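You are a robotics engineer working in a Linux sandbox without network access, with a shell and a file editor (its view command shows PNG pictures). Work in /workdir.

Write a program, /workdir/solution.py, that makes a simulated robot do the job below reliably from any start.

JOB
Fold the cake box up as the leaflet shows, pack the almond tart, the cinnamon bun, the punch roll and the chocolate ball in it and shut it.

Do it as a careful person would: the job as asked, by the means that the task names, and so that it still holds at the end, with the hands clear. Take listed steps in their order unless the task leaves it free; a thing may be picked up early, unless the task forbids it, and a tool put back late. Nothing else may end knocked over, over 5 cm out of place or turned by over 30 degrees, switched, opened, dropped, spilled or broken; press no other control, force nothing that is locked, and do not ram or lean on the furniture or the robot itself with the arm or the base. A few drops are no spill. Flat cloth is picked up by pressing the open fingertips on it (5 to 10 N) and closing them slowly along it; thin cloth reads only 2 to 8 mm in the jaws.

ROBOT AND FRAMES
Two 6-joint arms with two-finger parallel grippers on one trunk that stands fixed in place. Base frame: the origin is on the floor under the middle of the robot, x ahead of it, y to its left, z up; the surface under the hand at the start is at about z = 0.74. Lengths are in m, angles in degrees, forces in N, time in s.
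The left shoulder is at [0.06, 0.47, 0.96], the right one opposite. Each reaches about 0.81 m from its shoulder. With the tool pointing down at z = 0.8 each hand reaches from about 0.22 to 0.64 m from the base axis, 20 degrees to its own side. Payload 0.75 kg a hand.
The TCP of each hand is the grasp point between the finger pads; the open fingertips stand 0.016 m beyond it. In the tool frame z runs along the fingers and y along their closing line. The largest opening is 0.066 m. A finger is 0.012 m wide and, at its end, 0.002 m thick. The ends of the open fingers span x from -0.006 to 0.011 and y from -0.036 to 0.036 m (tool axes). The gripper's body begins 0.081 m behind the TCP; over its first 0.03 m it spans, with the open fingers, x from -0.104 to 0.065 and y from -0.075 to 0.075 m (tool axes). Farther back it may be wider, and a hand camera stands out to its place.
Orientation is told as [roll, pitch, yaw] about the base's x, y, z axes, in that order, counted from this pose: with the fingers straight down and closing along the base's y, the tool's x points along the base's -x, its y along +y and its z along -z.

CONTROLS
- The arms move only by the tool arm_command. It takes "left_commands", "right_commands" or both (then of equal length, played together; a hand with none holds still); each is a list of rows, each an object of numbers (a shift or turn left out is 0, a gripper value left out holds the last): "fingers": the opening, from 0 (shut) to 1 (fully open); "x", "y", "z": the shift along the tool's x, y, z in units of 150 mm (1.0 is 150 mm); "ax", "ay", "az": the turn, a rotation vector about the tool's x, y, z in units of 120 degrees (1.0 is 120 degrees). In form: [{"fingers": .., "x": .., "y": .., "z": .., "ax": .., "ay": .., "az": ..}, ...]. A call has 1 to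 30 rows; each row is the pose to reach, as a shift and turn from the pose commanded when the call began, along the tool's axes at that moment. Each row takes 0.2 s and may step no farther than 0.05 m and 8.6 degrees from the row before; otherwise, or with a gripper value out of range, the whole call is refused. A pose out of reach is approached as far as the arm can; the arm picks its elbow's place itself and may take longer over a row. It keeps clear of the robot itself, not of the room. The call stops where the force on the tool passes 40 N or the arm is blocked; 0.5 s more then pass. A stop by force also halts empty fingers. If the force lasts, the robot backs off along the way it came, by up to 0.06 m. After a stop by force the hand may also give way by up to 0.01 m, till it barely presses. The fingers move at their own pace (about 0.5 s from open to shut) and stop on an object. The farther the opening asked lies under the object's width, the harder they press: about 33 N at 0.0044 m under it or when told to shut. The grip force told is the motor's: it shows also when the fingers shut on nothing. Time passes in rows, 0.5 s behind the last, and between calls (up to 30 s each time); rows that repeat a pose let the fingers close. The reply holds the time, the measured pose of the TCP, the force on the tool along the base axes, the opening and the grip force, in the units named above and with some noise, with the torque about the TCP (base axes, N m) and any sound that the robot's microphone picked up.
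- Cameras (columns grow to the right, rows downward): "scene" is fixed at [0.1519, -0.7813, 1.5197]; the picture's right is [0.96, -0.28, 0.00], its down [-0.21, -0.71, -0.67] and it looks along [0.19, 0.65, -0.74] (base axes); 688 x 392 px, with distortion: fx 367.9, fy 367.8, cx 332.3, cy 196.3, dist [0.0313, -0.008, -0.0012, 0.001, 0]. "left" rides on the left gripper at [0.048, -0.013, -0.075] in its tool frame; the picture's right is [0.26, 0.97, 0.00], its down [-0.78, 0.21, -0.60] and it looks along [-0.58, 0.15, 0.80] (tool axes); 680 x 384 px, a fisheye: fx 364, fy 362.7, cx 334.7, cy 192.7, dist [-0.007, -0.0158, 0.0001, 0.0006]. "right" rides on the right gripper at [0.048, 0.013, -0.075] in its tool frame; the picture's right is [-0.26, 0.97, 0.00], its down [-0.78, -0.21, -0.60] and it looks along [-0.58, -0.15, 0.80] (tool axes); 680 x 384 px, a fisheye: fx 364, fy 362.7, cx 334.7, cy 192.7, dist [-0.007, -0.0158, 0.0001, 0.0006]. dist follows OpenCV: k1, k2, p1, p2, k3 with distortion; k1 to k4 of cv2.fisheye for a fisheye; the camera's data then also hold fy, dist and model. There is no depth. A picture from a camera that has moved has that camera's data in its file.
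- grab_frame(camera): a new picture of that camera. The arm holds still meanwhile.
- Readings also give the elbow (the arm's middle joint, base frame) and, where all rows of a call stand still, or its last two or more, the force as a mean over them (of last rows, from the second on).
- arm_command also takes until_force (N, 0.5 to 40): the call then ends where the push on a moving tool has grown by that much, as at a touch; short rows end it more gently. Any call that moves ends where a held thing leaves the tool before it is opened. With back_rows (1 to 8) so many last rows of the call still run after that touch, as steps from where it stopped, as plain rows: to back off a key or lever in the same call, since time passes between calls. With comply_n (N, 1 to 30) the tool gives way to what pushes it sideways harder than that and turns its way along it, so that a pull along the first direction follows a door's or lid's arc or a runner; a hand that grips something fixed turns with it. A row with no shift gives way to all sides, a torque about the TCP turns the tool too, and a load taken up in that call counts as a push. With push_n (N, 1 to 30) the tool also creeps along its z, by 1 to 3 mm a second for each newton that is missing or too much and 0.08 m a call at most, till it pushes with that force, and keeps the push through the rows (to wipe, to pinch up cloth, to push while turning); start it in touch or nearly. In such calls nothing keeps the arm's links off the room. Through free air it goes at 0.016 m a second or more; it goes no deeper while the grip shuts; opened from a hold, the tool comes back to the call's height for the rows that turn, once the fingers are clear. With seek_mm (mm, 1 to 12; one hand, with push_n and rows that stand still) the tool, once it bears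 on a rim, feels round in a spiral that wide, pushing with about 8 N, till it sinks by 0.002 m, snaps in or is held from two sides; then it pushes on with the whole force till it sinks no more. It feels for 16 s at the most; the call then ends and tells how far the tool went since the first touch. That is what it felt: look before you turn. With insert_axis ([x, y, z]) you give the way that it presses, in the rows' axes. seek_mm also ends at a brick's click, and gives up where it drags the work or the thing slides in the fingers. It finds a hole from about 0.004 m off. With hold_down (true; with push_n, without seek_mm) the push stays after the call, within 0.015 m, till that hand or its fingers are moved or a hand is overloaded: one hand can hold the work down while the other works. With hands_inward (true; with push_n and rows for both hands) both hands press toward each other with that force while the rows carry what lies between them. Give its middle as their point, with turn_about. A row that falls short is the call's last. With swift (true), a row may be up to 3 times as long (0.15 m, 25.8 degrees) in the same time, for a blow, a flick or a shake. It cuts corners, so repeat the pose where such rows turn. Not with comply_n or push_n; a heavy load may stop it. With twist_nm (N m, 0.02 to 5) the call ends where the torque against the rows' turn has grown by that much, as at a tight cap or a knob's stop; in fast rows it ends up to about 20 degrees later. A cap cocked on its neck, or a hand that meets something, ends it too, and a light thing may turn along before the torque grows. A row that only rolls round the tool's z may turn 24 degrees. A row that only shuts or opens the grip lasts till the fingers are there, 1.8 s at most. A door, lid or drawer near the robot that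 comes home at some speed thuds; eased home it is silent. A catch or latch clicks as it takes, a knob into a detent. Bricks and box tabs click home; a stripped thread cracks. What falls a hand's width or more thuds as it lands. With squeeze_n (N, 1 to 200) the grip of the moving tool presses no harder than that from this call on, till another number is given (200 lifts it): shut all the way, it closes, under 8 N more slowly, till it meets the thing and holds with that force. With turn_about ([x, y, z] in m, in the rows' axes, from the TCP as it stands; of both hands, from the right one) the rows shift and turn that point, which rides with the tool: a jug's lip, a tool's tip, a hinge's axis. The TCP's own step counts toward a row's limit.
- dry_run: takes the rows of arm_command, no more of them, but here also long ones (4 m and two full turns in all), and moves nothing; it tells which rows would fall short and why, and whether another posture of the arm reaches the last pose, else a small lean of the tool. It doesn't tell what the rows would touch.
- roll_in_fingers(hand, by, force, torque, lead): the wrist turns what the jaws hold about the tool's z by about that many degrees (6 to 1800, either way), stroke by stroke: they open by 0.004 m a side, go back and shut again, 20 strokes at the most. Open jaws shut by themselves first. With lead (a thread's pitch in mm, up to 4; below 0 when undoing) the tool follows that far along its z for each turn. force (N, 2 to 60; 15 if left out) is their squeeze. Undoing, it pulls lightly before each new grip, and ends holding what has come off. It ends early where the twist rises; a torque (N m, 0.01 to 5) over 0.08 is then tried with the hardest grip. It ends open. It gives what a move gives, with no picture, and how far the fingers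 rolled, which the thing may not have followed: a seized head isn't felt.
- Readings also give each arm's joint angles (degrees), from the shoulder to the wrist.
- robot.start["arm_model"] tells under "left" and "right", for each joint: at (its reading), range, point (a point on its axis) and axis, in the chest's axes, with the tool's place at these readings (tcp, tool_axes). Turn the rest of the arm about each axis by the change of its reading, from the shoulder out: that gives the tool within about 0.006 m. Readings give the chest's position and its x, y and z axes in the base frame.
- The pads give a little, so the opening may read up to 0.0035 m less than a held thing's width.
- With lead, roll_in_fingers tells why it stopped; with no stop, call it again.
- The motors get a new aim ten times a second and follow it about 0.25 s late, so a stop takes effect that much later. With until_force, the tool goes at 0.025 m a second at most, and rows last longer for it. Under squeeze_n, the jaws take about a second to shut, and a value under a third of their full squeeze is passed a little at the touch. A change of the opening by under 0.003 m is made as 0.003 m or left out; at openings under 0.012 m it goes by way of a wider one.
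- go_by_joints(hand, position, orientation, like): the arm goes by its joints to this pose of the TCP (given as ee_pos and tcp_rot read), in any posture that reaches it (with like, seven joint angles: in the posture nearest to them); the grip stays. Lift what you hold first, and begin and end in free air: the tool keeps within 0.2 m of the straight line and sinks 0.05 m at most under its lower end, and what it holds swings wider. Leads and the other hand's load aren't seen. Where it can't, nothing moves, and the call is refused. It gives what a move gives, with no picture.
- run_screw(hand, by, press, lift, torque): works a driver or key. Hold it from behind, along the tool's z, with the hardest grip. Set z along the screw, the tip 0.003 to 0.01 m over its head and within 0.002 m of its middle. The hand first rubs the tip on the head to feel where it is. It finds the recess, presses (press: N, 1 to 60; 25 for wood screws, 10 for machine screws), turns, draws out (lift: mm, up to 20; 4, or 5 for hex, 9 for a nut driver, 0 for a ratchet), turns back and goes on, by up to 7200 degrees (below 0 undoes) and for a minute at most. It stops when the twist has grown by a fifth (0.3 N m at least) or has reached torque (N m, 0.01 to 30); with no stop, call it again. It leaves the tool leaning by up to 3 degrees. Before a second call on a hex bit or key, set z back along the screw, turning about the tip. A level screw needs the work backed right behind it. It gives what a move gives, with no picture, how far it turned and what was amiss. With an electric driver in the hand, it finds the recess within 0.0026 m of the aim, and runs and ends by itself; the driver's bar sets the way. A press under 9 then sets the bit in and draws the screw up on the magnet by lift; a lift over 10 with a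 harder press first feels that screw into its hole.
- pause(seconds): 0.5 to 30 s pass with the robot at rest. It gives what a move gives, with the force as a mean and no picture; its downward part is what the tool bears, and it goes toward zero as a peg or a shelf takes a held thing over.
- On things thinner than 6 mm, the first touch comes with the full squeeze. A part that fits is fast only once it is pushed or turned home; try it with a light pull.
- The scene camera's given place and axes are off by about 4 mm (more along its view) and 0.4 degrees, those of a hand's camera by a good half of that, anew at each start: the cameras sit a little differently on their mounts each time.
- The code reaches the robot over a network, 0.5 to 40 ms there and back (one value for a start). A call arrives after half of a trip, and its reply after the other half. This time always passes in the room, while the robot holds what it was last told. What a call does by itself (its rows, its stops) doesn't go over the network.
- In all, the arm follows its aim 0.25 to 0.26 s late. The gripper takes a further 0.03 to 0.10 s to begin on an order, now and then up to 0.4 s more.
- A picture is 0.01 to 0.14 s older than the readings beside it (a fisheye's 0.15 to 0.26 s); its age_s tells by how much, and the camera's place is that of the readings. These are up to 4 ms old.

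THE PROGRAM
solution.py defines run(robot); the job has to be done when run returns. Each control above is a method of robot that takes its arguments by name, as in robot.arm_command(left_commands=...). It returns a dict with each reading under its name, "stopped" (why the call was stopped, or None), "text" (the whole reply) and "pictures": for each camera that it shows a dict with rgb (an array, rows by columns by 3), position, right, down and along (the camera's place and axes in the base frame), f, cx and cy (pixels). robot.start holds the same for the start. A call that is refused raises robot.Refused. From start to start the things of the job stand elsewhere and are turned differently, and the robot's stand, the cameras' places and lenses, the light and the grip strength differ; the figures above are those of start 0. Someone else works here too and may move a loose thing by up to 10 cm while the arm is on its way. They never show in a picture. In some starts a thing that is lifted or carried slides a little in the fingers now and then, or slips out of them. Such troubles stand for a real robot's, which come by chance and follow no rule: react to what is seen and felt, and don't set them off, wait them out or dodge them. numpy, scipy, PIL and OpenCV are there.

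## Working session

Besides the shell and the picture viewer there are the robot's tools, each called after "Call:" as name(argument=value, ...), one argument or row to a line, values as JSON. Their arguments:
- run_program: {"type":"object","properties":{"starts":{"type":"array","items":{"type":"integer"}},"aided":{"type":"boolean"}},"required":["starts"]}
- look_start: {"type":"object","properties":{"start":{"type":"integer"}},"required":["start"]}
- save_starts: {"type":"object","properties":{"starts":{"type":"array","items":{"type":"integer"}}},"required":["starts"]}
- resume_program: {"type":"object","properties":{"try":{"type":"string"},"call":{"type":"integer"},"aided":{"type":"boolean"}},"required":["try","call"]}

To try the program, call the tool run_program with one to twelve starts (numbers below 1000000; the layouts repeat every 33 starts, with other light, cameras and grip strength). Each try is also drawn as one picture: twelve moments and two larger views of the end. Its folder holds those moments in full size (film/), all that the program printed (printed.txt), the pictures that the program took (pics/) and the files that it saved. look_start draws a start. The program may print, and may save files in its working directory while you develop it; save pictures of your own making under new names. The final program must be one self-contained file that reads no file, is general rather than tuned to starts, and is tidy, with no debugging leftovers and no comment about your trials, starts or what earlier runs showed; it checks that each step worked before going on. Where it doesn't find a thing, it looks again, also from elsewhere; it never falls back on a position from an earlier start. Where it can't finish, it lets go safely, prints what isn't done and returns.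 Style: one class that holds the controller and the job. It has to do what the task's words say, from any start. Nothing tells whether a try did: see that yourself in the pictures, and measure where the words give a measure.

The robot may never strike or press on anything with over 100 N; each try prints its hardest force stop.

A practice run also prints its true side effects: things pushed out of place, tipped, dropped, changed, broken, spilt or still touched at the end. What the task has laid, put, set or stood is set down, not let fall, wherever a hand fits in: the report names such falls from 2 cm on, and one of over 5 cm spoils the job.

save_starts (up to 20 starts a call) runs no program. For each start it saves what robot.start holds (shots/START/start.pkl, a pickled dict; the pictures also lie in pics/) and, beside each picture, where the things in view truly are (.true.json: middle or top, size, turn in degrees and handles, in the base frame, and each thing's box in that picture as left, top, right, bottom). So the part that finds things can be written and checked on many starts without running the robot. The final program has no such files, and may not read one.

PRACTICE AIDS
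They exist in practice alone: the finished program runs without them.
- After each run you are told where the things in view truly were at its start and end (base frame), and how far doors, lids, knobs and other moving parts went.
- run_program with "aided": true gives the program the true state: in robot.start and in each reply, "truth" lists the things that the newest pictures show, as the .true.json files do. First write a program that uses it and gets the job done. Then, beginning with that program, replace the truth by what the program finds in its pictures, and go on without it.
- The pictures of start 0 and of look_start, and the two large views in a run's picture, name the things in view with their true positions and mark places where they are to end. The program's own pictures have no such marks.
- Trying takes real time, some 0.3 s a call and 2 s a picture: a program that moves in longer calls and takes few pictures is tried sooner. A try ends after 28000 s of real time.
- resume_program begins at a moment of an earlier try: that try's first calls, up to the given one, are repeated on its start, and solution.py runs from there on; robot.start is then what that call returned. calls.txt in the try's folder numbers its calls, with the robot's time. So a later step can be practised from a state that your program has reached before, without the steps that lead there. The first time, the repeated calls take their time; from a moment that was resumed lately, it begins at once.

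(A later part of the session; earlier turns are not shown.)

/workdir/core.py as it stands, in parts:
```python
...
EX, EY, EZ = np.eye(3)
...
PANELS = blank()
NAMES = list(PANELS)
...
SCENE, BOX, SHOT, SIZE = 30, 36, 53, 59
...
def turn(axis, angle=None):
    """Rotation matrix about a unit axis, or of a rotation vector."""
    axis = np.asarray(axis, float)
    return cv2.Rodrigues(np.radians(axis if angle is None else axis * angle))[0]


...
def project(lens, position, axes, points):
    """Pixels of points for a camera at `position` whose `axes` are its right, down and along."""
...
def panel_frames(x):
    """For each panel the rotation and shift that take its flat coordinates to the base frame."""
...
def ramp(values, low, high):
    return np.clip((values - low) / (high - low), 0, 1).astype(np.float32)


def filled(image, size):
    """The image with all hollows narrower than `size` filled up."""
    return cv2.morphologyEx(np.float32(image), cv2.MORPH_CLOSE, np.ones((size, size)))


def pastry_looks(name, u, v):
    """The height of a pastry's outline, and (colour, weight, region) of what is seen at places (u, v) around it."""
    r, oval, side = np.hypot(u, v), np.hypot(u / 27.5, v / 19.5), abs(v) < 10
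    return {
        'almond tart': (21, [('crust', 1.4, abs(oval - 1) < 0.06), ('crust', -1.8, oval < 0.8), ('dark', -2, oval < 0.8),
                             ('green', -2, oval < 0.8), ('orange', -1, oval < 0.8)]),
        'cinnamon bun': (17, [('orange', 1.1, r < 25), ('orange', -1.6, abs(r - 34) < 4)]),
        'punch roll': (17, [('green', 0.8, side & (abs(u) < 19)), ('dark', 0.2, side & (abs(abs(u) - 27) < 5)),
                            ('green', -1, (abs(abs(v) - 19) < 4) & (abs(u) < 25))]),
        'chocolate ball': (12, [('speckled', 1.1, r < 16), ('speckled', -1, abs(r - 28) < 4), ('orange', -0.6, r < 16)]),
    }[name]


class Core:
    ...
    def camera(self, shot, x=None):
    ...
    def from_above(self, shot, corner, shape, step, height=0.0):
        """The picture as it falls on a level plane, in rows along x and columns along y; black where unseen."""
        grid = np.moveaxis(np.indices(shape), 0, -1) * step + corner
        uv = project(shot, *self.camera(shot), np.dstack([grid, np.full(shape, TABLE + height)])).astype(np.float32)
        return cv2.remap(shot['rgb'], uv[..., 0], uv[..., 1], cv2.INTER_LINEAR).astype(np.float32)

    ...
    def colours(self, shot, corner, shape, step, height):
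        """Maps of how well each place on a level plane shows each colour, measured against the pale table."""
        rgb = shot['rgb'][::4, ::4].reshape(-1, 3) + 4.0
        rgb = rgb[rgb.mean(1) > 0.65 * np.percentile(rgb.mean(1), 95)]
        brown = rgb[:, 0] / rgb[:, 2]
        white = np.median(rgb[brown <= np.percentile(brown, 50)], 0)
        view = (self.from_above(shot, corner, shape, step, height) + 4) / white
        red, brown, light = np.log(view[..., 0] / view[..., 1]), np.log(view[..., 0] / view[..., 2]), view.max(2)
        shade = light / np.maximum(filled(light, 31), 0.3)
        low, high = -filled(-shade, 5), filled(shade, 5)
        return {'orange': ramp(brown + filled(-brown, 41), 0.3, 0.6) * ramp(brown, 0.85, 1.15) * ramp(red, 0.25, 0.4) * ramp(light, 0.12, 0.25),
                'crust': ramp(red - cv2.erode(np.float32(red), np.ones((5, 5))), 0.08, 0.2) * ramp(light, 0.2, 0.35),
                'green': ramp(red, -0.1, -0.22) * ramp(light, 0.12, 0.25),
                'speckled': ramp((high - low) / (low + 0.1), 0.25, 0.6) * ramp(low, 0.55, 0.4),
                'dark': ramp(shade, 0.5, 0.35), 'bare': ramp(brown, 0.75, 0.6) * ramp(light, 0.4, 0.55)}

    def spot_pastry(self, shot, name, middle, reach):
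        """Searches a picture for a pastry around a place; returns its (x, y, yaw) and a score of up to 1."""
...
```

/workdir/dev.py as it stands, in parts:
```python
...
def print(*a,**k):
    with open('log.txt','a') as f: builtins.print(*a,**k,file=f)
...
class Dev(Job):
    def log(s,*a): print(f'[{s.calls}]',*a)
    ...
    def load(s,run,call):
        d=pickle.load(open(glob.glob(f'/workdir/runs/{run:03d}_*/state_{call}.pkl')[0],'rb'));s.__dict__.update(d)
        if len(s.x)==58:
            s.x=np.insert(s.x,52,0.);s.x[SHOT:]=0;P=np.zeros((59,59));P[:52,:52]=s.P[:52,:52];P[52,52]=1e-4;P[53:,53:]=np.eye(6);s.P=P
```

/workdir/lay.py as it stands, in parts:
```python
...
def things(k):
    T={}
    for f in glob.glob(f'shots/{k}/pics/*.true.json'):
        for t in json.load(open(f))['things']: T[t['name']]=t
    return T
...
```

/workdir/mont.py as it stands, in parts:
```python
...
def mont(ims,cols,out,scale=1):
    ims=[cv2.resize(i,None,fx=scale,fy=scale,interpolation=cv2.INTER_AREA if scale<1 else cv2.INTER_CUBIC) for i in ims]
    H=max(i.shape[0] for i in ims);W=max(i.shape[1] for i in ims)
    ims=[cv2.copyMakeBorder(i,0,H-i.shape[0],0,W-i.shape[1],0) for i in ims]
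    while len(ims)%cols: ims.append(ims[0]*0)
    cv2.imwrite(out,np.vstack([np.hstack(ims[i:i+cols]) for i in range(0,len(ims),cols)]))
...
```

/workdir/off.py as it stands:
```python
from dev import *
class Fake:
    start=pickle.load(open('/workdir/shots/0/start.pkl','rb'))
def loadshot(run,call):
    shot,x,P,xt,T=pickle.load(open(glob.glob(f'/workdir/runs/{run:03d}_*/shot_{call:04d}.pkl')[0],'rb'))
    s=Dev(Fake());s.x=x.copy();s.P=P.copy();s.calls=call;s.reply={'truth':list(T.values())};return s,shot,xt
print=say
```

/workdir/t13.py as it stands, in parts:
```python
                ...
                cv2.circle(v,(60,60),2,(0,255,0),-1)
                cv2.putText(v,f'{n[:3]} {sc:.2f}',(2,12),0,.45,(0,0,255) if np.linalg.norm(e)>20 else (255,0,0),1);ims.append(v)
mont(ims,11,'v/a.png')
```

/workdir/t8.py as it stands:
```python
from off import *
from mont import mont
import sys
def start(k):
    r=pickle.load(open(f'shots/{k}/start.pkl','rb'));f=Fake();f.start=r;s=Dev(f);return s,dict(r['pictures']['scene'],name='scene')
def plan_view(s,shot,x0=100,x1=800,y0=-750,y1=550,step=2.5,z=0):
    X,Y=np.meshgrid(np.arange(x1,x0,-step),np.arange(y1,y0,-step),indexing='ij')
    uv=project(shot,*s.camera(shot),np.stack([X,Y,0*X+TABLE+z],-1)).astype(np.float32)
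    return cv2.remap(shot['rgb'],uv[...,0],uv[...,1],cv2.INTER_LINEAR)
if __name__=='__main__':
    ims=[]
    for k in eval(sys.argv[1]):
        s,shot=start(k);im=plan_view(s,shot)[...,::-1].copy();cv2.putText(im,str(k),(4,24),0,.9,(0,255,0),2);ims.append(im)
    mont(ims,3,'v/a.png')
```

Call:
run_program(
  starts=[10,14,19,11,32,7],
  aided=true,
)

```text
start 10: the program ran to its end; ended at 213 s after 297 calls; force stops 0; side effects: none; picture: runs/063_start10/film.png
truly, at the start (base frame, m): cake box middle [0.36, -0.033, 0.741], turned 150.0 degrees; almond tart middle [0.376, 0.209, 0.752], turned -99.0 degrees; cake box inside top [0.359, -0.034, 0.742], turned 150.0 degrees; cinnamon bun middle [0.368, 0.37, 0.753], turned -107.0 degrees; punch roll middle [0.213, 0.184, 0.752], turned -106.0 degrees; chocolate ball middle [0.54, 0.176, 0.756], turned 60.0 degrees; cake box right side middle [0.265, 0.023, 0.741], turned to -0.0 degrees (shut 90.0, open 0.0); cake box front wall middle [0.417, 0.065, 0.741], turned to -0.0 degrees (shut 90.0, open 0.0); cake box back wall middle [0.302, -0.13, 0.741], turned to -0.0 degrees (shut 90.0, open 0.0); cake box left side middle [0.454, -0.088, 0.741], turned to -0.0 degrees (shut 90.0, open 0.0); cake box wall top middle [0.431, 0.089, 0.741], turned to -0.0 degrees (shut 90.0, open 0.0); cake box right front ear middle [0.323, 0.121, 0.741], turned to -0.0 degrees (shut 90.0, open 0.0); cake box right back ear middle [0.208, -0.074, 0.741], turned to 0.0 degrees (shut 90.0, open 0.0); cake box inner wall middle [0.446, 0.113, 0.741], turned to -0.0 degrees (shut 90.0, open 0.0); cake box left front ear middle [0.512, 0.01, 0.741], turned to -0.0 degrees (shut 90.0, open 0.0);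 cake box left back ear middle [0.397, -0.185, 0.741], turned to 0.0 degrees (shut 90.0, open 0.0)
truly, at the end (base frame, m): cake box middle [0.388, -0.204, 0.741], turned 152.0 degrees; almond tart middle [0.353, 0.236, 0.752], turned -99.0 degrees; cake box inside top [0.388, -0.205, 0.742], turned 152.0 degrees; cinnamon bun middle [0.368, 0.37, 0.753], turned -107.0 degrees; punch roll middle [0.296, 0.311, 0.753], turned -105.0 degrees; chocolate ball middle [0.54, 0.176, 0.756], turned 60.0 degrees; cake box lid middle [0.283, -0.4, 0.741], turned to -0.0 degrees (shut 90.0, open 0.0); cake box left lid wing middle [0.37, -0.451, 0.741], turned to 0.0 degrees (shut 90.0, open 0.0); cake box back wall middle [0.335, -0.304, 0.741], turned to -0.0 degrees (shut 90.0, open 0.0); cake box right lid wing middle [0.192, -0.356, 0.741], turned to 0.0 degrees (shut 90.0, open 0.0); cake box lid flap middle [0.233, -0.493, 0.741], turned to 0.0 degrees (shut 90.0, open 0.0); cake box left back ear middle [0.431, -0.354, 0.741], turned to 0.0 degrees (shut 90.0, open 0.0); cake box right back ear middle [0.239, -0.251, 0.741], turned to 0.0 degrees (shut 90.0, open 0.0); cake box left side middle [0.485, -0.255, 0.741], turned to 0.0 degrees (shut 90.0, open 0.0); cake box right side middle [0.291, -0.152, 0.741], turned to 0.0 degrees (shut 90.0, open 0.0); cake box front wall middle [0.442, -0.104, 0.741], turned to 0.0 degrees (shut 90.0, open 0.0)
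truly, parts that move: cake box right side turns from 90 (shut) to 0 (open) degrees: -0 at the start, -0 to -0 on the way, 0 at the end; cake box front wall turns from 90 (shut) to 0 (open) degrees: -0 at the start, -0 to -0 on the way, 0 at the end; cake box back wall turns from 90 (shut) to 0 (open) degrees: -0 at the start, -0 to 0.1 on the way, -0 at the end; cake box left side turns from 90 (shut) to 0 (open) degrees: -0 at the start, -0 to -0 on the way, 0 at the end; cake box wall top turns from 90 (shut) to 0 (open) degrees: -0 at the start, -0 to -0 on the way, 0 at the end; cake box right front ear turns from 90 (shut) to 0 (open) degrees: -0 at the start, -0 to -0 on the way, 0 at the end; cake box right back ear turns from 90 (shut) to 0 (open) degrees: 0 at the start, 0 to 0 on the way, 0 at the end; cake box inner wall turns from 90 (shut) to 0 (open) degrees: -0 at the start, -0 to -0 on the way, 0 at the end
TROUBLE in prepare the blank does not slide to its place call 296
checkpoints real 243

start 14: the program ran to its end; ended at 168 s after 181 calls; force stops 0; side effects: none; picture: runs/063_start14/film.png
truly, at the start (base frame, m): cake box middle [0.44, -0.296, 0.741], turned 156.0 degrees; almond tart middle [0.309, 0.177, 0.752], turned 158.0 degrees; cake box inside top [0.439, -0.297, 0.742], turned 156.0 degrees; cinnamon bun middle [0.414, 0.176, 0.753], turned 116.0 degrees; punch roll middle [0.369, 0.027, 0.752], turned -25.0 degrees; chocolate ball middle [0.484, -0.019, 0.756], turned -136.0 degrees; cake box right front ear middle [0.387, -0.147, 0.741], turned to -0.0 degrees (shut 90.0, open 0.0); cake box right side middle [0.34, -0.251, 0.741], turned to -0.0 degrees (shut 90.0, open 0.0); cake box front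 wall middle [0.486, -0.193, 0.741], turned to -0.0 degrees (shut 90.0, open 0.0); cake box wall top middle [0.498, -0.167, 0.741], turned to -0.0 degrees (shut 90.0, open 0.0); cake box inner wall middle [0.51, -0.142, 0.741], turned to -0.0 degrees (shut 90.0, open 0.0); cake box right back ear middle [0.294, -0.353, 0.741], turned to 0.0 degrees (shut 90.0, open 0.0); cake box back wall middle [0.393, -0.399, 0.741], turned to -0.0 degrees (shut 90.0, open 0.0); cake box left front ear middle [0.586, -0.237, 0.741], turned to -0.0 degrees (shut 90.0, open 0.0); cake box left side middle [0.539, -0.341, 0.741], turned to -0.0 degrees (shut 90.0, open 0.0); cake box right lid wing middle [0.254, -0.461, 0.741], turned to 0.0 degrees (shut 90.0, open 0.0)
truly, at the end (base frame, m): cake box middle [0.387, -0.203, 0.741], turned 167.0 degrees; almond tart middle [0.309, 0.177, 0.752], turned 158.0 degrees; cake box inside top [0.386, -0.204, 0.742], turned 167.0 degrees; cinnamon bun middle [0.414, 0.176, 0.753], turned 116.0 degrees; punch roll middle [0.499, 0.199, 0.753], turned -25.0 degrees; chocolate ball middle [0.582, 0.246, 0.756], turned -136.0 degrees; cake box lid middle [0.338, -0.42, 0.741], turned to 0.0 degrees (shut 90.0, open 0.0); cake box right lid wing middle [0.239, -0.402, 0.741], turned to 0.0 degrees (shut 90.0, open 0.0); cake box back wall middle [0.362, -0.313, 0.741], turned to -0.0 degrees (shut 90.0, open 0.0); cake box right back ear middle [0.256, -0.289, 0.741], turned to 0.1 degrees (shut 90.0, open 0.0); cake box lid flap middle [0.315, -0.523, 0.741], turned to 0.0 degrees (shut 90.0, open 0.0); cake box left lid wing middle [0.436, -0.446, 0.741], turned to 0.0 degrees (shut 90.0, open 0.0); cake box left back ear middle [0.469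, -0.336, 0.741], turned to 0.0 degrees (shut 90.0, open 0.0); cake box right side middle [0.28, -0.179, 0.741], turned to 0.0 degrees (shut 90.0, open 0.0); cake box left side middle [0.494, -0.227, 0.741], turned to 0.0 degrees (shut 90.0, open 0.0); cake box front wall middle [0.411, -0.092, 0.741], turned to 0.0 degrees (shut 90.0, open 0.0)
truly, parts that move: cake box right front ear turns from 90 (shut) to 0 (open) degrees: -0 at the start, -0 to -0 on the way, 0 at the end; cake box right side turns from 90 (shut) to 0 (open) degrees: -0 at the start, -0 to -0 on the way, 0 at the end; cake box front wall turns from 90 (shut) to 0 (open) degrees: -0 at the start, -0 to -0 on the way, 0 at the end; cake box wall top turns from 90 (shut) to 0 (open) degrees: -0 at the start, -0 to -0 on the way, 0 at the end; cake box inner wall turns from 90 (shut) to 0 (open) degrees: -0 at the start, -0 to -0 on the way, 0 at the end; cake box right back ear turns from 90 (shut) to 0 (open) degrees: 0 at the start, 0 to 0.1 on the way, 0.1 at the end; cake box back wall turns from 90 (shut) to 0 (open) degrees: -0 at the start, -0 to -0 on the way, -0 at the end; cake box left front ear turns from 90 (shut) to 0 (open) degrees: -0 at the start, -0 to -0 on the way, 0 at the end
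TROUBLE in prepare the blank does not slide to its place call 180
checkpoints real 187

start 19: the program ran to its end; ended at 223 s after 240 calls; force stops 0; side effects: none; picture: runs/063_start19/film.png
truly, at the start (base frame, m): cake box middle [0.378, -0.213, 0.741], turned 161.0 degrees; almond tart middle [0.426, 0.063, 0.752], turned -112.0 degrees; cake box inside top [0.377, -0.214, 0.742], turned 161.0 degrees; cinnamon bun middle [0.553, 0.28, 0.753], turned 152.0 degrees; punch roll middle [0.42, 0.176, 0.752], turned 12.0 degrees; chocolate ball middle [0.564, -0.063, 0.756], turned 116.0 degrees; cake box right side middle [0.274, -0.177, 0.741], turned to -0.0 degrees (shut 90.0, open 0.0); cake box back wall middle [0.341, -0.319, 0.741], turned to -0.0 degrees (shut 90.0, open 0.0); cake box front wall middle [0.415, -0.106, 0.741], turned to -0.0 degrees (shut 90.0, open 0.0); cake box right back ear middle [0.238, -0.283, 0.741], turned to 0.0 degrees (shut 90.0, open 0.0); cake box left side middle [0.481, -0.248, 0.741], turned to -0.0 degrees (shut 90.0, open 0.0); cake box right front ear middle [0.312, -0.069, 0.741], turned to -0.0 degrees (shut 90.0, open 0.0); cake box wall top middle [0.424, -0.079, 0.741], turned to -0.0 degrees (shut 90.0, open 0.0); cake box left back ear middle [0.444, -0.355, 0.741], turned to 0.0 degrees (shut 90.0, open 0.0); cake box inner wall middle [0.433, -0.052, 0.741], turned to -0.0 degrees (shut 90.0, open 0.0); cake box left front ear middle [0.518, -0.141, 0.741], turned to -0.0 degrees (shut 90.0, open 0.0)
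truly, at the end (base frame, m): cake box middle [0.382, -0.2, 0.741], turned 162.0 degrees; almond tart middle [0.519, 0.202, 0.752], turned -111.0 degrees; cake box inside top [0.381, -0.201, 0.742], turned 162.0 degrees; cinnamon bun middle [0.553, 0.28, 0.753], turned 152.0 degrees; punch roll middle [0.42, 0.176, 0.752], turned 12.0 degrees; chocolate ball middle [0.292, 0.198, 0.756], turned 114.0 degrees; cake box lid middle [0.314, -0.412, 0.741], turned to -0.0 degrees (shut 90.0, open 0.0); cake box right lid wing middle [0.217, -0.385, 0.741], turned to 0.0 degrees (shut 90.0, open 0.0); cake box back wall middle [0.347, -0.308, 0.741], turned to 0.0 degrees (shut 90.0, open 0.0); cake box lid flap middle [0.282, -0.512, 0.741], turned to 0.0 degrees (shut 90.0, open 0.0); cake box left lid wing middle [0.409, -0.446, 0.741], turned to 0.0 degrees (shut 90.0, open 0.0); cake box right back ear middle [0.243, -0.274, 0.741], turned to 0.0 degrees (shut 90.0, open 0.0); cake box left back ear middle [0.452, -0.34, 0.741], turned to 0.0 degrees (shut 90.0, open 0.0); cake box right side middle [0.277, -0.166, 0.741], turned to 0.0 degrees (shut 90.0, open 0.0); cake box left side middle [0.486, -0.233, 0.741], turned to 0.0 degrees (shut 90.0, open 0.0); cake box front wall middle [0.416, -0.092, 0.741], turned to 0.0 degrees (shut 90.0, open 0.0)
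truly, parts that move: cake box right side turns from 90 (shut) to 0 (open) degrees: -0 at the start, -0 to -0 on the way, 0 at the end; cake box back wall turns from 90 (shut) to 0 (open) degrees: -0 at the start, -0 to -0 on the way, 0 at the end; cake box front wall turns from 90 (shut) to 0 (open) degrees: -0 at the start, -0 to -0 on the way, 0 at the end; cake box right back ear turns from 90 (shut) to 0 (open) degrees: 0 at the start, 0 to 0 on the way, 0 at the end; cake box left side turns from 90 (shut) to 0 (open) degrees: -0 at the start, -0 to -0 on the way, 0 at the end; cake box right front ear turns from 90 (shut) to 0 (open) degrees: -0 at the start, -0 to -0 on the way, 0 at the end; cake box wall top turns from 90 (shut) to 0 (open) degrees: -0 at the start, -0 to -0 on the way, -0 at the end; cake box left back ear turns from 90 (shut) to 0 (open) degrees: 0 at the start, 0 to 0 on the way, 0 at the end
TROUBLE in prepare the blank does not slide to its place call 239
checkpoints real 233

start 11: the program ran to its end; ended at 251 s after 255 calls; force stops 0; side effects: none; picture: runs/063_start11/film.png
truly, at the start (base frame, m): cake box middle [0.41, -0.125, 0.741], turned 150.0 degrees; almond tart middle [0.327, 0.252, 0.752], turned -177.0 degrees; cake box inside top [0.41, -0.126, 0.742], turned 150.0 degrees; cinnamon bun middle [0.459, 0.226, 0.753], turned 52.0 degrees; punch roll middle [0.539, 0.141, 0.752], turned -144.0 degrees; chocolate ball middle [0.449, 0.059, 0.758], turned 77.0 degrees; cake box right side middle [0.315, -0.071, 0.741], turned to 0.0 degrees (shut 90.0, open 0.0); cake box back wall middle [0.354, -0.223, 0.741], turned to -0.0 degrees (shut 90.0, open 0.0); cake box left side middle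 [0.505, -0.18, 0.741], turned to -0.0 degrees (shut 90.0, open 0.0); cake box front wall middle [0.466, -0.027, 0.741], turned to -0.0 degrees (shut 90.0, open 0.0); cake box right back ear middle [0.26, -0.169, 0.741], turned to 0.0 degrees (shut 90.0, open 0.0); cake box wall top middle [0.481, -0.002, 0.741], turned to -0.0 degrees (shut 90.0, open 0.0); cake box right front ear middle [0.372, 0.028, 0.741], turned to -0.0 degrees (shut 90.0, open 0.0); cake box left back ear middle [0.449, -0.277, 0.741], turned to 0.0 degrees (shut 90.0, open 0.0); cake box left front ear middle [0.562, -0.08, 0.741], turned to -0.0 degrees (shut 90.0, open 0.0); cake box inner wall middle [0.494, 0.022, 0.741], turned to 0.0 degrees (shut 90.0, open 0.0)
truly, at the end (base frame, m): cake box middle [0.377, -0.199, 0.741], turned 155.0 degrees; almond tart middle [0.327, 0.252, 0.752], turned -177.0 degrees; cake box inside top [0.377, -0.2, 0.742], turned 155.0 degrees; cinnamon bun middle [0.459, 0.226, 0.753], turned 52.0 degrees; punch roll middle [0.542, 0.204, 0.753], turned -145.0 degrees; chocolate ball middle [0.415, 0.301, 0.756], turned 77.0 degrees; cake box lid middle [0.283, -0.401, 0.741], turned to 0.0 degrees (shut 90.0, open 0.0); cake box left lid wing middle [0.372, -0.447, 0.741], turned to 0.0 degrees (shut 90.0, open 0.0); cake box back wall middle [0.329, -0.302, 0.741], turned to -0.0 degrees (shut 90.0, open 0.0); cake box lid flap middle [0.238, -0.496, 0.741], turned to 0.0 degrees (shut 90.0, open 0.0); cake box right lid wing middle [0.19, -0.362, 0.741], turned to 0.0 degrees (shut 90.0, open 0.0); cake box left back ear middle [0.428, -0.347, 0.741], turned to 0.0 degrees (shut 90.0, open 0.0); cake box right back ear middle [0.23, -0.255, 0.741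], turned to 0.0 degrees (shut 90.0, open 0.0); cake box left side middle [0.476, -0.246, 0.741], turned to 0.0 degrees (shut 90.0, open 0.0); cake box right side middle [0.278, -0.153, 0.741], turned to 0.0 degrees (shut 90.0, open 0.0); cake box front wall middle [0.425, -0.097, 0.741], turned to 0.0 degrees (shut 90.0, open 0.0)
truly, parts that move: cake box right side turns from 90 (shut) to 0 (open) degrees: 0 at the start, 0 to 0 on the way, 0 at the end; cake box back wall turns from 90 (shut) to 0 (open) degrees: -0 at the start, -0 to -0 on the way, -0 at the end; cake box left side turns from 90 (shut) to 0 (open) degrees: -0 at the start, -0 to -0 on the way, 0 at the end; cake box front wall turns from 90 (shut) to 0 (open) degrees: -0 at the start, -0 to -0 on the way, 0 at the end; cake box right back ear turns from 90 (shut) to 0 (open) degrees: 0 at the start, 0 to 0 on the way, 0 at the end; cake box wall top turns from 90 (shut) to 0 (open) degrees: -0 at the start, -0.1 to -0 on the way, -0.1 at the end; cake box right front ear turns from 90 (shut) to 0 (open) degrees: -0 at the start, -0 to -0 on the way, 0 at the end; cake box left back ear turns from 90 (shut) to 0 (open) degrees: 0 at the start, 0 to 0 on the way, 0 at the end
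TROUBLE in prepare the blank does not slide to its place call 254
checkpoints real 266

start 32: the program ran to its end; ended at 364 s after 1774 calls; force stops 0; side effects: none; picture: runs/063_start32/film.png
truly, at the start (base frame, m): cake box middle [0.39, -0.216, 0.741], turned -164.0 degrees; almond tart middle [0.358, 0.042, 0.752], turned 168.0 degrees; cake box inside top [0.39, -0.217, 0.742], turned -164.0 degrees; cinnamon bun middle [0.464, 0.049, 0.753], turned -25.0 degrees; punch roll middle [0.397, 0.278, 0.752], turned -37.0 degrees; chocolate ball middle [0.435, 0.127, 0.756], turned 173.0 degrees; cake box front wall middle [0.359, -0.107, 0.741], turned to 0.0 degrees (shut 90.0, open 0.0); cake box wall top middle [0.351, -0.08, 0.741], turned to 0.0 degrees (shut 90.0, open 0.0); cake box right front ear middle [0.254, -0.136, 0.741], turned to 0.0 degrees (shut 90.0, open 0.0); cake box inner wall middle [0.343, -0.053, 0.741], turned to 0.0 degrees (shut 90.0, open 0.0); cake box right side middle [0.285, -0.246, 0.741], turned to -0.0 degrees (shut 90.0, open 0.0); cake box left front ear middle [0.464, -0.076, 0.741], turned to -0.0 degrees (shut 90.0, open 0.0); cake box left side middle [0.495, -0.186, 0.741], turned to -0.0 degrees (shut 90.0, open 0.0); cake box back wall middle [0.421, -0.325, 0.741], turned to -0.0 degrees (shut 90.0, open 0.0); cake box right back ear middle [0.316, -0.354, 0.741], turned to 0.0 degrees (shut 90.0, open 0.0); cake box left back ear middle [0.526, -0.294, 0.741], turned to 0.0 degrees (shut 90.0, open 0.0)
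truly, at the end (base frame, m): cake box middle [0.39, -0.216, 0.741], turned -164.0 degrees; almond tart middle [0.344, 0.205, 0.752], turned 168.0 degrees; cake box inside top [0.39, -0.217, 0.742], turned -164.0 degrees; cinnamon bun middle [0.464, 0.049, 0.753], turned -25.0 degrees; punch roll middle [0.397, 0.278, 0.752], turned -37.0 degrees; chocolate ball middle [0.435, 0.127, 0.756], turned 173.0 degrees; cake box right back ear middle [0.316, -0.354, 0.741], turned to 0.0 degrees (shut 90.0, open 0.0); cake box right lid wing middle [0.356, -0.461, 0.741], turned to 0.0 degrees (shut 90.0, open 0.0); cake box back wall middle [0.421, -0.325, 0.741], turned to -0.0 degrees (shut 90.0, open 0.0); cake box lid middle [0.452, -0.43, 0.741], turned to 0.0 degrees (shut 90.0, open 0.0); cake box right side middle [0.285, -0.246, 0.741], turned to -0.0 degrees (shut 90.0, open 0.0); cake box lid flap middle [0.481, -0.531, 0.741], turned to 0.0 degrees (shut 90.0, open 0.0); cake box left lid wing middle [0.549, -0.406, 0.741], turned to 0.0 degrees (shut 90.0, open 0.0); cake box left back ear middle [0.526, -0.294, 0.741], turned to 0.0 degrees (shut 90.0, open 0.0); cake box right front ear middle [0.254, -0.136, 0.741], turned to 0.0 degrees (shut 90.0, open 0.0); cake box left side middle [0.495, -0.186, 0.741], turned to -0.0 degrees (shut 90.0, open 0.0)
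truly, parts that move: cake box front wall turns from 90 (shut) to 0 (open) degrees: 0 at the start, 0 to 0 on the way, 0 at the end; cake box wall top turns from 90 (shut) to 0 (open) degrees: 0 at the start, 0 to 0 on the way, 0 at the end; cake box right front ear turns from 90 (shut) to 0 (open) degrees: 0 at the start, 0 to 0 on the way, 0 at the end; cake box inner wall turns from 90 (shut) to 0 (open) degrees: 0 at the start, 0 to 0 on the way, 0 at the end; cake box right side turns from 90 (shut) to 0 (open) degrees: -0 at the start, -0 to -0 on the way, -0 at the end; cake box left front ear turns from 90 (shut) to 0 (open) degrees: -0 at the start, -0 to -0 on the way, -0 at the end; cake box left side turns from 90 (shut) to 0 (open) degrees: -0 at the start, -0 to -0 on the way, -0 at the end; cake box back wall turns from 90 (shut) to 0 (open) degrees: -0 at the start, -0 to -0 on the way, -0 at the end
TROUBLE in prepare the cinnamon bun stays in the way call 1772
checkpoints real 470

start 7: the program ran to its end; ended at 210 s after 200 calls; force stops 0; side effects: none; picture: runs/063_start7/film.png
truly, at the start (base frame, m): cake box middle [0.391, -0.015, 0.741], turned 149.0 degrees; almond tart middle [0.518, 0.265, 0.752], turned 26.0 degrees; cake box inside top [0.39, -0.016, 0.742], turned 149.0 degrees; cinnamon bun middle [0.369, 0.231, 0.753], turned -117.0 degrees; punch roll middle [0.272, 0.158, 0.752], turned 15.0 degrees; chocolate ball middle [0.536, 0.159, 0.756], turned 51.0 degrees; cake box back wall middle [0.333, -0.113, 0.741], turned to -0.0 degrees (shut 90.0, open 0.0); cake box right back ear middle [0.239, -0.056, 0.741], turned to 0.0 degrees (shut 90.0, open 0.0); cake box right side middle [0.296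, 0.041, 0.741], turned to -0.0 degrees (shut 90.0, open 0.0); cake box left back ear middle [0.427, -0.168, 0.741], turned to 0.0 degrees (shut 90.0, open 0.0); cake box left side middle [0.485, -0.071, 0.741], turned to -0.0 degrees (shut 90.0, open 0.0); cake box lid middle [0.277, -0.207, 0.741], turned to 0.0 degrees (shut 90.0, open 0.0); cake box front wall middle [0.448, 0.082, 0.741], turned to -0.0 degrees (shut 90.0, open 0.0); cake box right lid wing middle [0.189, -0.159, 0.741], turned to 0.0 degrees (shut 90.0, open 0.0); cake box left lid wing middle [0.362, -0.261, 0.741], turned to 0.0 degrees (shut 90.0, open 0.0); cake box right front ear middle [0.355, 0.138, 0.741], turned to -0.0 degrees (shut 90.0, open 0.0)
truly, at the end (base frame, m): cake box middle [0.387, -0.202, 0.741], turned 154.0 degrees; almond tart middle [0.518, 0.265, 0.752], turned 26.0 degrees; cake box inside top [0.386, -0.203, 0.742], turned 154.0 degrees; cinnamon bun middle [0.369, 0.231, 0.753], turned -117.0 degrees; punch roll middle [0.292, 0.278, 0.753], turned 14.0 degrees; chocolate ball middle [0.594, 0.31, 0.756], turned 52.0 degrees; cake box lid middle [0.289, -0.402, 0.741], turned to -0.0 degrees (shut 90.0, open 0.0); cake box left lid wing middle [0.378, -0.449, 0.741], turned to 0.0 degrees (shut 90.0, open 0.0); cake box back wall middle [0.337, -0.304, 0.741], turned to 0.0 degrees (shut 90.0, open 0.0); cake box right lid wing middle [0.197, -0.361, 0.741], turned to 0.0 degrees (shut 90.0, open 0.0); cake box lid flap middle [0.243, -0.497, 0.741], turned to 0.0 degrees (shut 90.0, open 0.0); cake box left back ear middle [0.436, -0.351, 0.741], turned to 0.0 degrees (shut 90.0, open 0.0); cake box right back ear middle [0.24, -0.255, 0.741], turned to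 0.1 degrees (shut 90.0, open 0.0); cake box left side middle [0.485, -0.25, 0.741], turned to 0.0 degrees (shut 90.0, open 0.0); cake box right side middle [0.288, -0.154, 0.741], turned to 0.0 degrees (shut 90.0, open 0.0); cake box front wall middle [0.437, -0.1, 0.741], turned to 0.0 degrees (shut 90.0, open 0.0)
truly, parts that move: cake box back wall turns from 90 (shut) to 0 (open) degrees: -0 at the start, -0 to -0 on the way, 0 at the end; cake box right back ear turns from 90 (shut) to 0 (open) degrees: 0 at the start, 0 to 0.1 on the way, 0.1 at the end; cake box right side turns from 90 (shut) to 0 (open) degrees: -0 at the start, -0 to -0 on the way, 0 at the end; cake box left back ear turns from 90 (shut) to 0 (open) degrees: 0 at the start, 0 to 0 on the way, 0 at the end; cake box left side turns from 90 (shut) to 0 (open) degrees: -0 at the start, -0 to -0 on the way, 0 at the end; cake box lid turns from 90 (shut) to 0 (open) degrees: 0 at the start, 0 to 0 on the way, -0 at the end; cake box front wall turns from 90 (shut) to 0 (open) degrees: -0 at the start, -0 to -0 on the way, 0 at the end; cake box right lid wing turns from 90 (shut) to 0 (open) degrees: 0 at the start, 0 to 0 on the way, 0 at the end
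TROUBLE in prepare the blank does not slide to its place call 199
checkpoints real 231
```

```bash
cd /workdir; cut -c1-190 runs/063_start32/log.txt | sed -n '12,44p'; echo; grep -A1 dragged runs/063_start19/log.txt | cut -c1-150 | head -8
```

```text
[31] see left 0.97 box [ 394.9 -219.3  195.8] err [ 4.8 -3.3 -0.1] {} 
[34] see left 0.96 box [ 395.  -219.   195.8] err [ 4.9 -3.  -0.2] {} 
[50] scan {'almon': (0.62, array([364. ,  41.7, -12.4])), 'cinna': (0.57, array([682.4, 529. ,   0. ])), 'punch': (0.93, array([403.1, 280.9, -39.1])), 'choco': (0.95, array([439.7, 126.8,  
[54] pastry almond tart left 0.77 [363.3  39.1 -12. ] err [   5.3   -2.9 -180. ] 0
[65] aside almond tart left [363.3  39.1] [350. 200.] [ 0.  0. -1.] 66
[69] pastry almond tart left 0.88 [362.5  39.1 -11.6] err [   4.5   -2.9 -179.6] 0
[71] gripped: tips [ -52.  -269.7    1.1] [ -35.8 -238.3    1.1] op 35.3 g 2.0 F [0. 0. 2.] | box [ 390.  -216.   195.9] 0 
[72] over: tips [ -83.9 -427.9   13.1] [ -67.4 -396.7   13.1] op 35.3 g 1.8 F [-0.  1.  2.] | box [ 390.1 -215.8  196. ] 0 
[73] set: tips [ -83.1 -428.7    3.5] [ -66.6 -397.5    3.4] op 35.3 g 2.5 F [ 1. -0.  3.] | box [ 390.1 -215.8  196. ] 0 
[79] pastry almond tart left 0.84 [348.9 203.  -12. ] err [   4.9   -2.  -180. ] 0
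[82] pastry cinnamon bun left 0.12 [681.  556.7   0. ] err [217.  507.7  25. ] 0
[85] pastry cinnamon bun left 0.00 [709.3 509.6   0. ] err [245.3 460.6  25. ] 0
[88] pastry cinnamon bun left 0.15 [674.3 552.9   0. ] err [210.3 503.9  25. ] 0
[91] pastry cinnamon bun left 0.30 [693.3 521.3   0. ] err [229.3 472.3  25. ] 0
[94] pastry cinnamon bun left 0.06 [664.3 553.3   0. ] err [200.3 504.3  25. ] 0
[97] pastry cinnamon bun left 0.14 [658.2 502.5   0. ] err [194.2 453.5  25. ] 0
[100] pastry cinnamon bun left 0.01 [668.9 517.3   0. ] err [204.9 468.3  25. ] 0
[116] scan {'cinna': (0.59, array([680.3, 528.7,   0. ]))}
[120] pastry cinnamon bun left 0.16 [680.1 556.3   0. ] err [216.1 507.3  25. ] 0
[123] pastry cinnamon bun left 0.00 [707.1 510.6   0. ] err [243.1 461.6  25. ] 0
[126] pastry cinnamon bun left 0.16 [670.6 553.5   0. ] err [206.6 504.5  25. ] 0
[129] pastry cinnamon bun left 0.36 [694.9 518.    0. ] err [230.9 469.   25. ] 0
[132] pastry cinnamon bun left 0.07 [665.4 555.3   0. ] err [201.4 506.3  25. ] 0
[135] pastry cinnamon bun left 0.14 [655.1 502.    0. ] err [191.1 453.   25. ] 0
[138] pastry cinnamon bun left 0.01 [667.9 553.    0. ] err [203.9 504.   25. ] 0
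[154] scan {'cinna': (0.59, array([ 199.3, -209.5,    0. ]))}
[157] pastry cinnamon bun right 0.06 [ 190.2 -182.6    0. ] err [-273.8 -231.6   25. ] 0
[160] pastry cinnamon bun right 0.09 [ 211.1 -232.9    0. ] err [-252.9 -281.9   25. ] 0
[163] pastry cinnamon bun right 0.00 [ 225.6 -206.3    0. ] err [-238.4 -255.3   25. ] 0
[166] pastry cinnamon bun right 0.06 [ 200.5 -200.4    0. ] err [-263.5 -249.4   25. ] 0
[169] pastry cinnamon bun right 0.02 [ 172.8 -207.4    0. ] err [-291.2 -256.4   25. ] 0
[172] pastry cinnamon bun right 0.46 [ 194.6 -210.6    0. ] err [-269.4 -259.6   25. ] 0
[175] pastry cinnamon bun right 0.10 [ 197.6 -236.1    0. ] err [-266.4 -285.1   25. ] 0

[171] dragged: tips [ -1. -31.   3.] [-20.6  31.    3.1] op 65.0 g 0.0 F [ 3. 10. 13.] | box [ 382.3 -200.   161.8] 0 
[176] see right 0.25 box [ 387.3 -195.9  167.3] err [5.3 4.  5.4] {} 
--
[183] dragged: tips [ -1.3 -30.1   3. ] [-21.1  32.3   3.3] op 65.5 g 0.1 F [ 4.  7. 11.] | box [ 382.  -200.1  161.9] 0 
[188] see right 0.23 box [ 388.2 -195.8  169.3] err [7.  5.  7.4] {} 
--
[195] dragged: tips [ -0.8 -32.1   2.9] [-20.7  30.7   2.9] op 65.9 g 0.1 F [ 5.  7. 12.] | box [ 381.3 -200.7  161.8] 0 
[200] see right 0.24 box [ 387.3 -196.7  169.3] err [6.6 4.4 7.4] {} 
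```

```bash
cd /workdir && python3 - <<'E'
from t8 import *
from lay import things
print([(k,int(things(k)['cake box']['yaw']%360)) for k in range(33)])
ims=[]
for k in (2,3,23,30,16,32):
    s,shot=start(k);im=plan_view(s,shot,100,850,-750,500,2.8)[...,::-1].copy();im=(255*(im/255.)**.7).astype(np.uint8)
    P=lambda p:(int((500-p[1])/2.8),int((850-p[0])/2.8))
    for st,col in (('sides',(0,0,255)),('packing',(255,0,0))):
        x=np.zeros(SIZE);x[BOX:BOX+3]=STATIONS[st];F=panel_frames(x)
        for n in NAMES if st=='sides' else ['floor']: cv2.polylines(im,[np.int32([P(F[n][0]@[*c,0]+F[n][1]) for c in PANELS[n][3]])],True,col)
    t=[t for n,t in things(k).items() if 'leaflet' in n]
    for t in t:
        c=np.array(t['centre'])*1000;R=turn(EZ,t['yaw']);sx,sy=np.array(t['size'][:2])*500
        cv2.polylines(im,[np.int32([P(c+R@[a*sx,d*sy,0]) for a,d in((1,1),(1,-1),(-1,-1),(-1,1))])],True,(0,200,0));print(k,t['centre'],t['size'],t['yaw'])
    cv2.putText(im,str(k),(4,24),0,.9,(0,255,0),2);ims.append(im)
mont(ims,3,'v/a.png')
ims=[]
for f in sorted(glob.glob('runs/063_start32/shot_00[345]*.pkl'))[-5:]:
    ims.append(pickle.load(open(f,'rb'))[0]['rgb'][...,::-1])
mont(ims[:3],3,'v/b.png',.65)
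cv2.imwrite('v/a.png',np.vstack([cv2.imread('v/a.png')[:,:1326],cv2.imread('v/b.png')[:,:1326]]))
E
```

```text
[(0, 170), (1, 165), (2, 131), (3, 137), (4, 181), (5, 149), (6, 194), (7, 149), (8, 175), (9, 208), (10, 150), (11, 150), (12, 166), (13, 177), (14, 156), (15, 202), (16, 192), (17, 173), (18, 212), (19, 161), (20, 167), (21, 191), (22, 178), (23, 127), (24, 175), (25, 191), (26, 181), (27, 183), (28, 167), (29, 222), (30, 138), (31, 189), (32, 196)]
2 [0.525, -0.481, 0.873] [0.42, 0.193, 0.265] -136.0
3 [0.493, -0.472, 0.873] [0.42, 0.193, 0.265] -126.0
```

View /workdir/v/a.png

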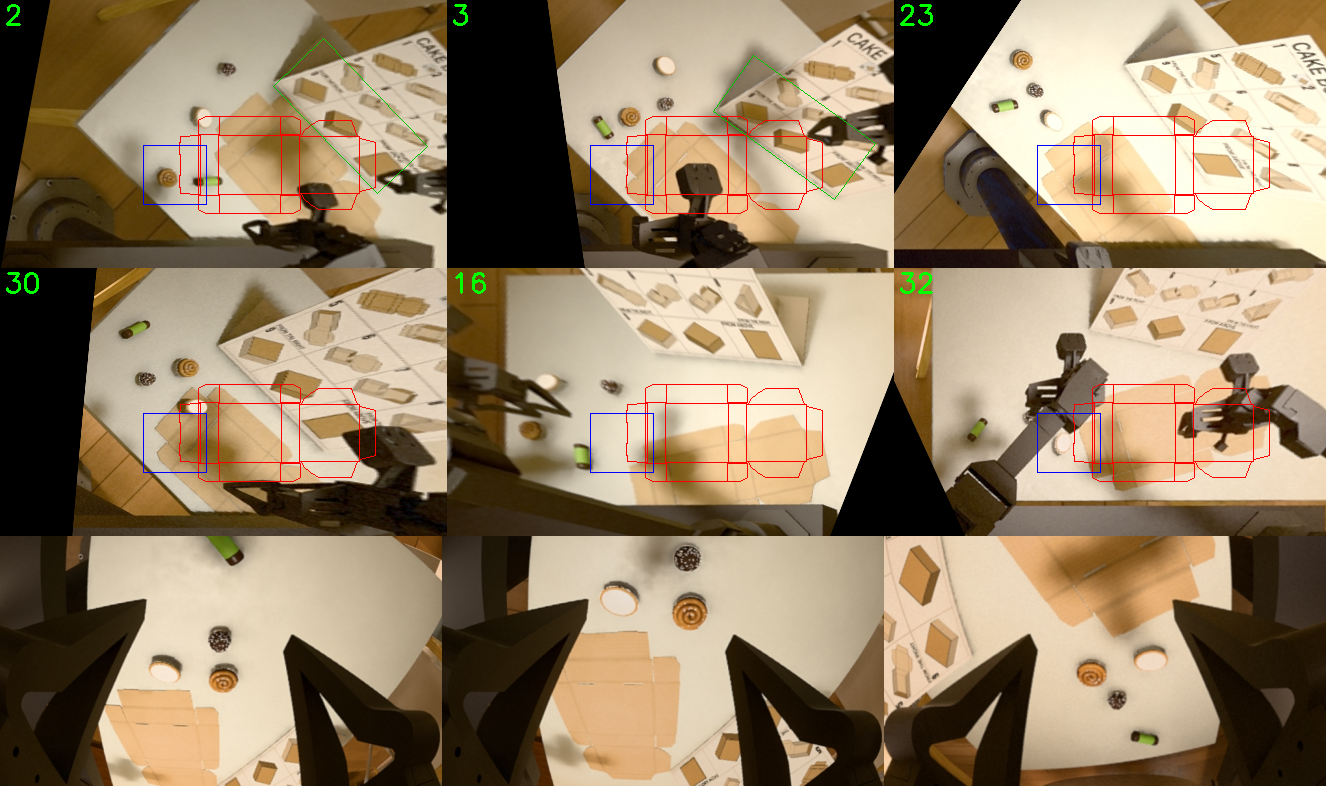

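```bash
cd /workdir && grep -h "pastry" runs/063_*/log.txt | awk '{print $3,$6}' | sort | awk '{a[$1]=a[$1]" "$2} END{for(k in a) print k,a[k]}' | cut -c1-400; python3 - <<'E'
from off import *
f=sorted(glob.glob('runs/063_start32/shot_00[345]*.pkl'))[-4]
shot,x,P,xt,T=pickle.load(open(f,'rb'));s=Dev(Fake());s.x=x
c=np.array([468,46.]);print(s.spot_pastry(shot,'cinnamon bun',c,30))
v=s.from_above(shot,c-60,(80,80),1.5,17)+4;w=np.median(v[:8].reshape(-1,3),0);print(w);v/=w
red,brown=np.log(v[...,0]/v[...,1]),np.log(v[...,0]/v[...,2])
np.set_printoptions(precision=2)
print(red[40,20:62:2]);print(brown[40,20:62:2])
E
```

```text
almond  0.77 0.77 0.81 0.82 0.83 0.83 0.84 0.86 0.86 0.88 0.91 0.92
chocolate  0.00 0.00 0.00 0.00 0.00 0.00 0.00 0.58 0.72 0.74 0.75 0.76 0.79 0.87 0.89 0.91 0.92 0.93 0.93 0.94 0.94 1.01 1.04 1.05
punch  0.72 0.91 0.91 0.92 0.93 0.94 0.95 0.95 0.96 0.96 0.96 0.96 0.96
cinnamon  0.00 0.00 0.00 0.01 0.01 0.02 0.06 0.06 0.06 0.07 0.09 0.10 0.12 0.14 0.14 0.15 0.15 0.15 0.16 0.16 0.16 0.18 0.18 0.19 0.20 0.21 0.22 0.22 0.23 0.24 0.24 0.24 0.25 0.27 0.30 0.36 0.45 0.46 0.46 0.50 0.54 0.56 0.56 0.59 0.59 0.60 0.60 0.61 0.61 0.63 0.79 0.84 0.86 0.88
(array([468.6,  50.6,   0. ]), 0.5504173040390015)
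[226. 209. 185.]
[-0.01  0.02  0.21  0.31  0.33  0.39  0.39  0.34  0.37  0.4   0.33  0.32  0.47  0.32  0.12  0.39  0.5   0.35  0.33  0.44  0.07]
[-0.02  0.05  0.57  0.94  0.97  1.45  1.37  0.97  1.12  1.31  0.73  0.77  1.7   0.79  0.26  1.36  2.11  1.01  1.04  1.69  0.12]
```

```bash
cd /workdir && cat > t16.py <<'E'
from off import *
import sys
from mont import mont
names=[n for n in PASTRIES if n[:3] in sys.argv[1].split(',')]
fs=[f for r in sys.argv[2:] for f in sorted(glob.glob(f'runs/{r}_*/shot_*.pkl'))]
R={n:([],[]) for n in names}
for f in fs:
    shot,x,P,xt,T=pickle.load(open(f,'rb'))
    if shot['name']=='scene' or int(f[-8:-4])<35: continue
    s=Dev(Fake());s.x=x;eye=s.camera(shot)[0]
    for n in names:
        c=np.array(T[n]['centre'])*1000 if n in T else np.array([9e3,0,0])
        if n in T:
            uv=project(shot,*s.camera(shot),c[None])[0]
            if 240<uv[0]<450 and 45<uv[1]<190: R[n][0].append((s.spot_pastry(shot,n,c,25)[1],f,c))
        p,sc=s.spot_pastry(shot,n,np.array([460,np.clip(eye[1],-220,200)]),265)
        if np.linalg.norm(p[:2]-c[:2])>40: R[n][1].append((sc,f,p))
ims=[]
for n,(t,fa) in R.items():
    t.sort(key=lambda a:a[0]);fa.sort(key=lambda a:-a[0])
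    print(n,'true',len(t),np.round(np.percentile([a[0] for a in t],[0,5,25,50]),2).tolist(),'false',len(fa),np.round(np.percentile([a[0] for a in fa],[100,95,75]),2).tolist())
    for sc,f,p in t[:5]+fa[:6]:
        shot,x,*_=pickle.load(open(f,'rb'));s=Dev(Fake());s.x=x
        v=s.from_above(shot,p[:2]-60,(120,120),1,18)[::-1,::-1,::-1].astype(np.uint8).copy();cv2.putText(v,f'{n[:3]} {sc:.2f}',(2,12),0,.45,(255,0,0),1);ims.append(v)
mont(ims,11,'v/a.png')
E
python3 - <<'E'
s=open('/workdir/core.py').read()
a=s.index("        return {'orange':");b=s.index("                'crust':")
s=s[:a]+'''        orange = ramp(brown + filled(-brown, 41), 0.3, 0.55) * ramp(brown, 0.7, 0.95) * ramp(red, 0.2, 0.3) * ramp(light, 0.12, 0.25)
        return {'orange': filled(orange, 3),
'''+s[b:]
open('/workdir/core.py','w').write(s)
E
time python3 t16.py alm,cin,pun,cho 063 061 059
```

```text
almond tart true 33 [0.55, 0.59, 0.72, 0.8] false 159 [0.49, 0.4, 0.34]
cinnamon bun true 33 [0.56, 0.79, 1.0, 1.05] false 156 [0.79, 0.71, 0.6]
punch roll true 33 [0.54, 0.77, 0.93, 0.94] false 142 [0.49, 0.2, 0.2]
chocolate ball true 38 [0.08, 0.47, 0.7, 0.82] false 133 [0.41, 0.27, 0.23]
real	1m6.133s
user	0m56.886s
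sys	0m9.996s
```

View /workdir/v/a.png

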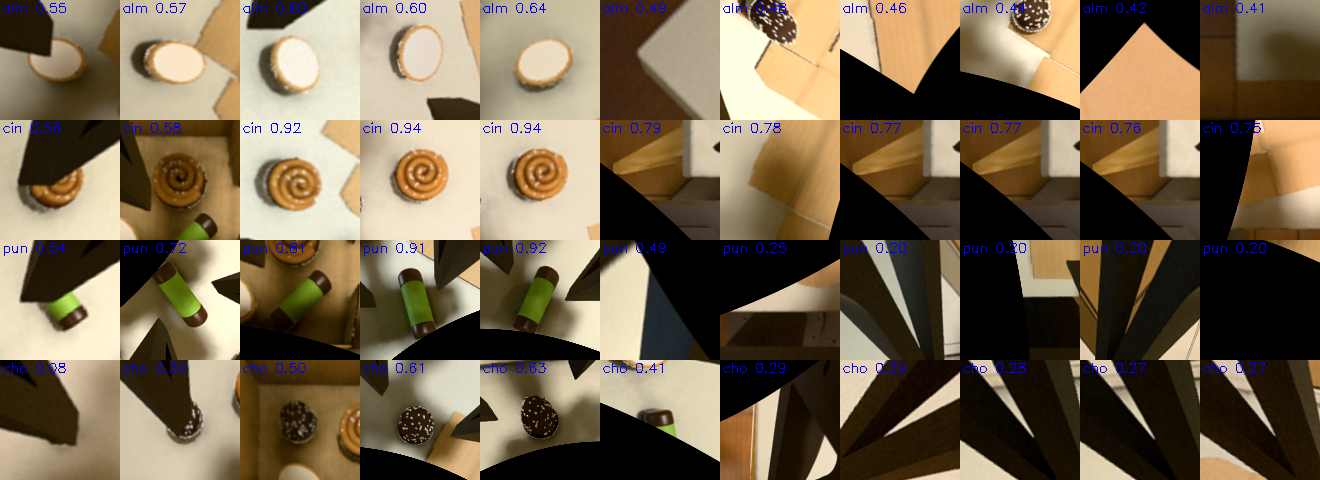

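```bash
cd /workdir && python3 - <<'E'
s=open('/workdir/core.py').read()
s=s.replace("        return {'orange': filled(orange, 3),\n","        return {'orange': filled(orange, 3), 'swirled': filled(orange * ramp(cv2.blur(high - low, (5, 5)), 0.03, 0.08), 3),\n")
s=s.replace("[('orange', 1.1, r < 25), ('orange', -1.6, abs(r - 34) < 4)]","[('swirled', 0.7, r < 25), ('orange', 0.35, r < 25), ('orange', -1, abs(r - 34) < 4)]")
open('/workdir/core.py','w').write(s)
E
python3 t16.py cin 063 061 059; grep -B1 -h "gripped" runs/063_*/log.txt | grep pastry | cut -c1-110; grep -h gripped runs/063_*/log.txt | sed 's/.* op/op/; s/F.*//' | tr '\n' ' '
```

```text
cinnamon bun true 33 [0.53, 0.81, 0.94, 0.99] false 143 [0.44, 0.39, 0.25]
[69] pastry almond tart left 0.92 [373.7 211.4  82.9] err [ -2.3   2.4 181.9] 0
[207] pastry punch roll left 0.92 [212.9 184.3  75.4] err [ -0.1   0.3 181.4] 0
[67] pastry punch roll left 0.72 [540.8 138.7  36.4] err [  1.8  -2.3 180.4] 0
[104] pastry chocolate ball left 0.74 [454.9  58.9   0. ] err [  5.9  -0.1 -77. ] 0
[168] pastry chocolate ball left 0.76 [454.3  59.    0. ] err [  4.3  -0.  -77. ] 0
[75] pastry punch roll left 0.91 [369.5  29.2 -24.5] err [0.5 2.2 0.5] 0
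[111] pastry chocolate ball left 0.75 [476.8  -8.    0. ] err [ -7.2  11.  136. ] 0
[69] pastry almond tart left 0.83 [427.5  64.5  68.5] err [  1.5   1.5 180.5] 0
[111] pastry chocolate ball right 0.72 [570.3 -61.5   0. ] err [   6.3    1.5 -116. ] 0
[152] pastry chocolate ball left 0.93 [285.1 131.1   0. ] err [   1.1    1.1 -114. ] 0
[69] pastry almond tart left 0.88 [362.5  39.1 -11.6] err [   4.5   -2.9 -179.6] 0
[457] pastry cinnamon bun left 0.46 [215.9 426.4   0. ] err [-248.1  377.4   25. ] 0
[725] pastry cinnamon bun left 0.45 [213.3 427.    0. ] err [-250.7  378.    25. ] 0
[991] pastry cinnamon bun left 0.54 [217.4 444.8   0. ] err [-246.6  395.8   25. ] 0
[1247] pastry cinnamon bun left 0.59 [216.5 448.7   0. ] err [-247.5  399.7   25. ] 0
[1507] pastry cinnamon bun left 0.50 [207.5 446.6   0. ] err [-256.5  397.6   25. ] 0
[1765] pastry cinnamon bun left 0.56 [210.8 413.7   0. ] err [-253.2  364.7   25. ] 0
[75] pastry punch roll left 0.91 [269.6 161.5  12.7] err [-2.4  3.5 -2.3] 0
[112] pastry chocolate ball left 0.58 [530.1 162.6   0. ] err [ -5.9   3.6 -51. ] 0
op 38.9 g 2.6  op 21.5 g 4.1  op 22.0 g 7.5  op 45.6 g 2.6  op 36.0 g 3.1  op 23.5 g 4.3  op 37.1 g 2.6  op 39.1 g 2.6  op 37.4 g 3.7  op 37.4 g 2.8  op 35.3 g 2.0  op 36.6 g 0.1  op 18.2 g 0.1  op 0.0 g 26.1  op 35.6 g 0.1  op 17.2 g 0.0  op 0.0 g 4.4  op 0.0 g 3.1  op 35.3 g 0.1  op 17.2 g 0.0  op 0.0 g 6.4  op 35.0 g 0.0  op 16.2 g 0.2  op 0.0 g 6.4  op 36.3 g 0.0  op 15.5 g 0.1  op 0.0 g 25.7  op 22.1 g 6.2  op 37.6 g 4.8  
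```

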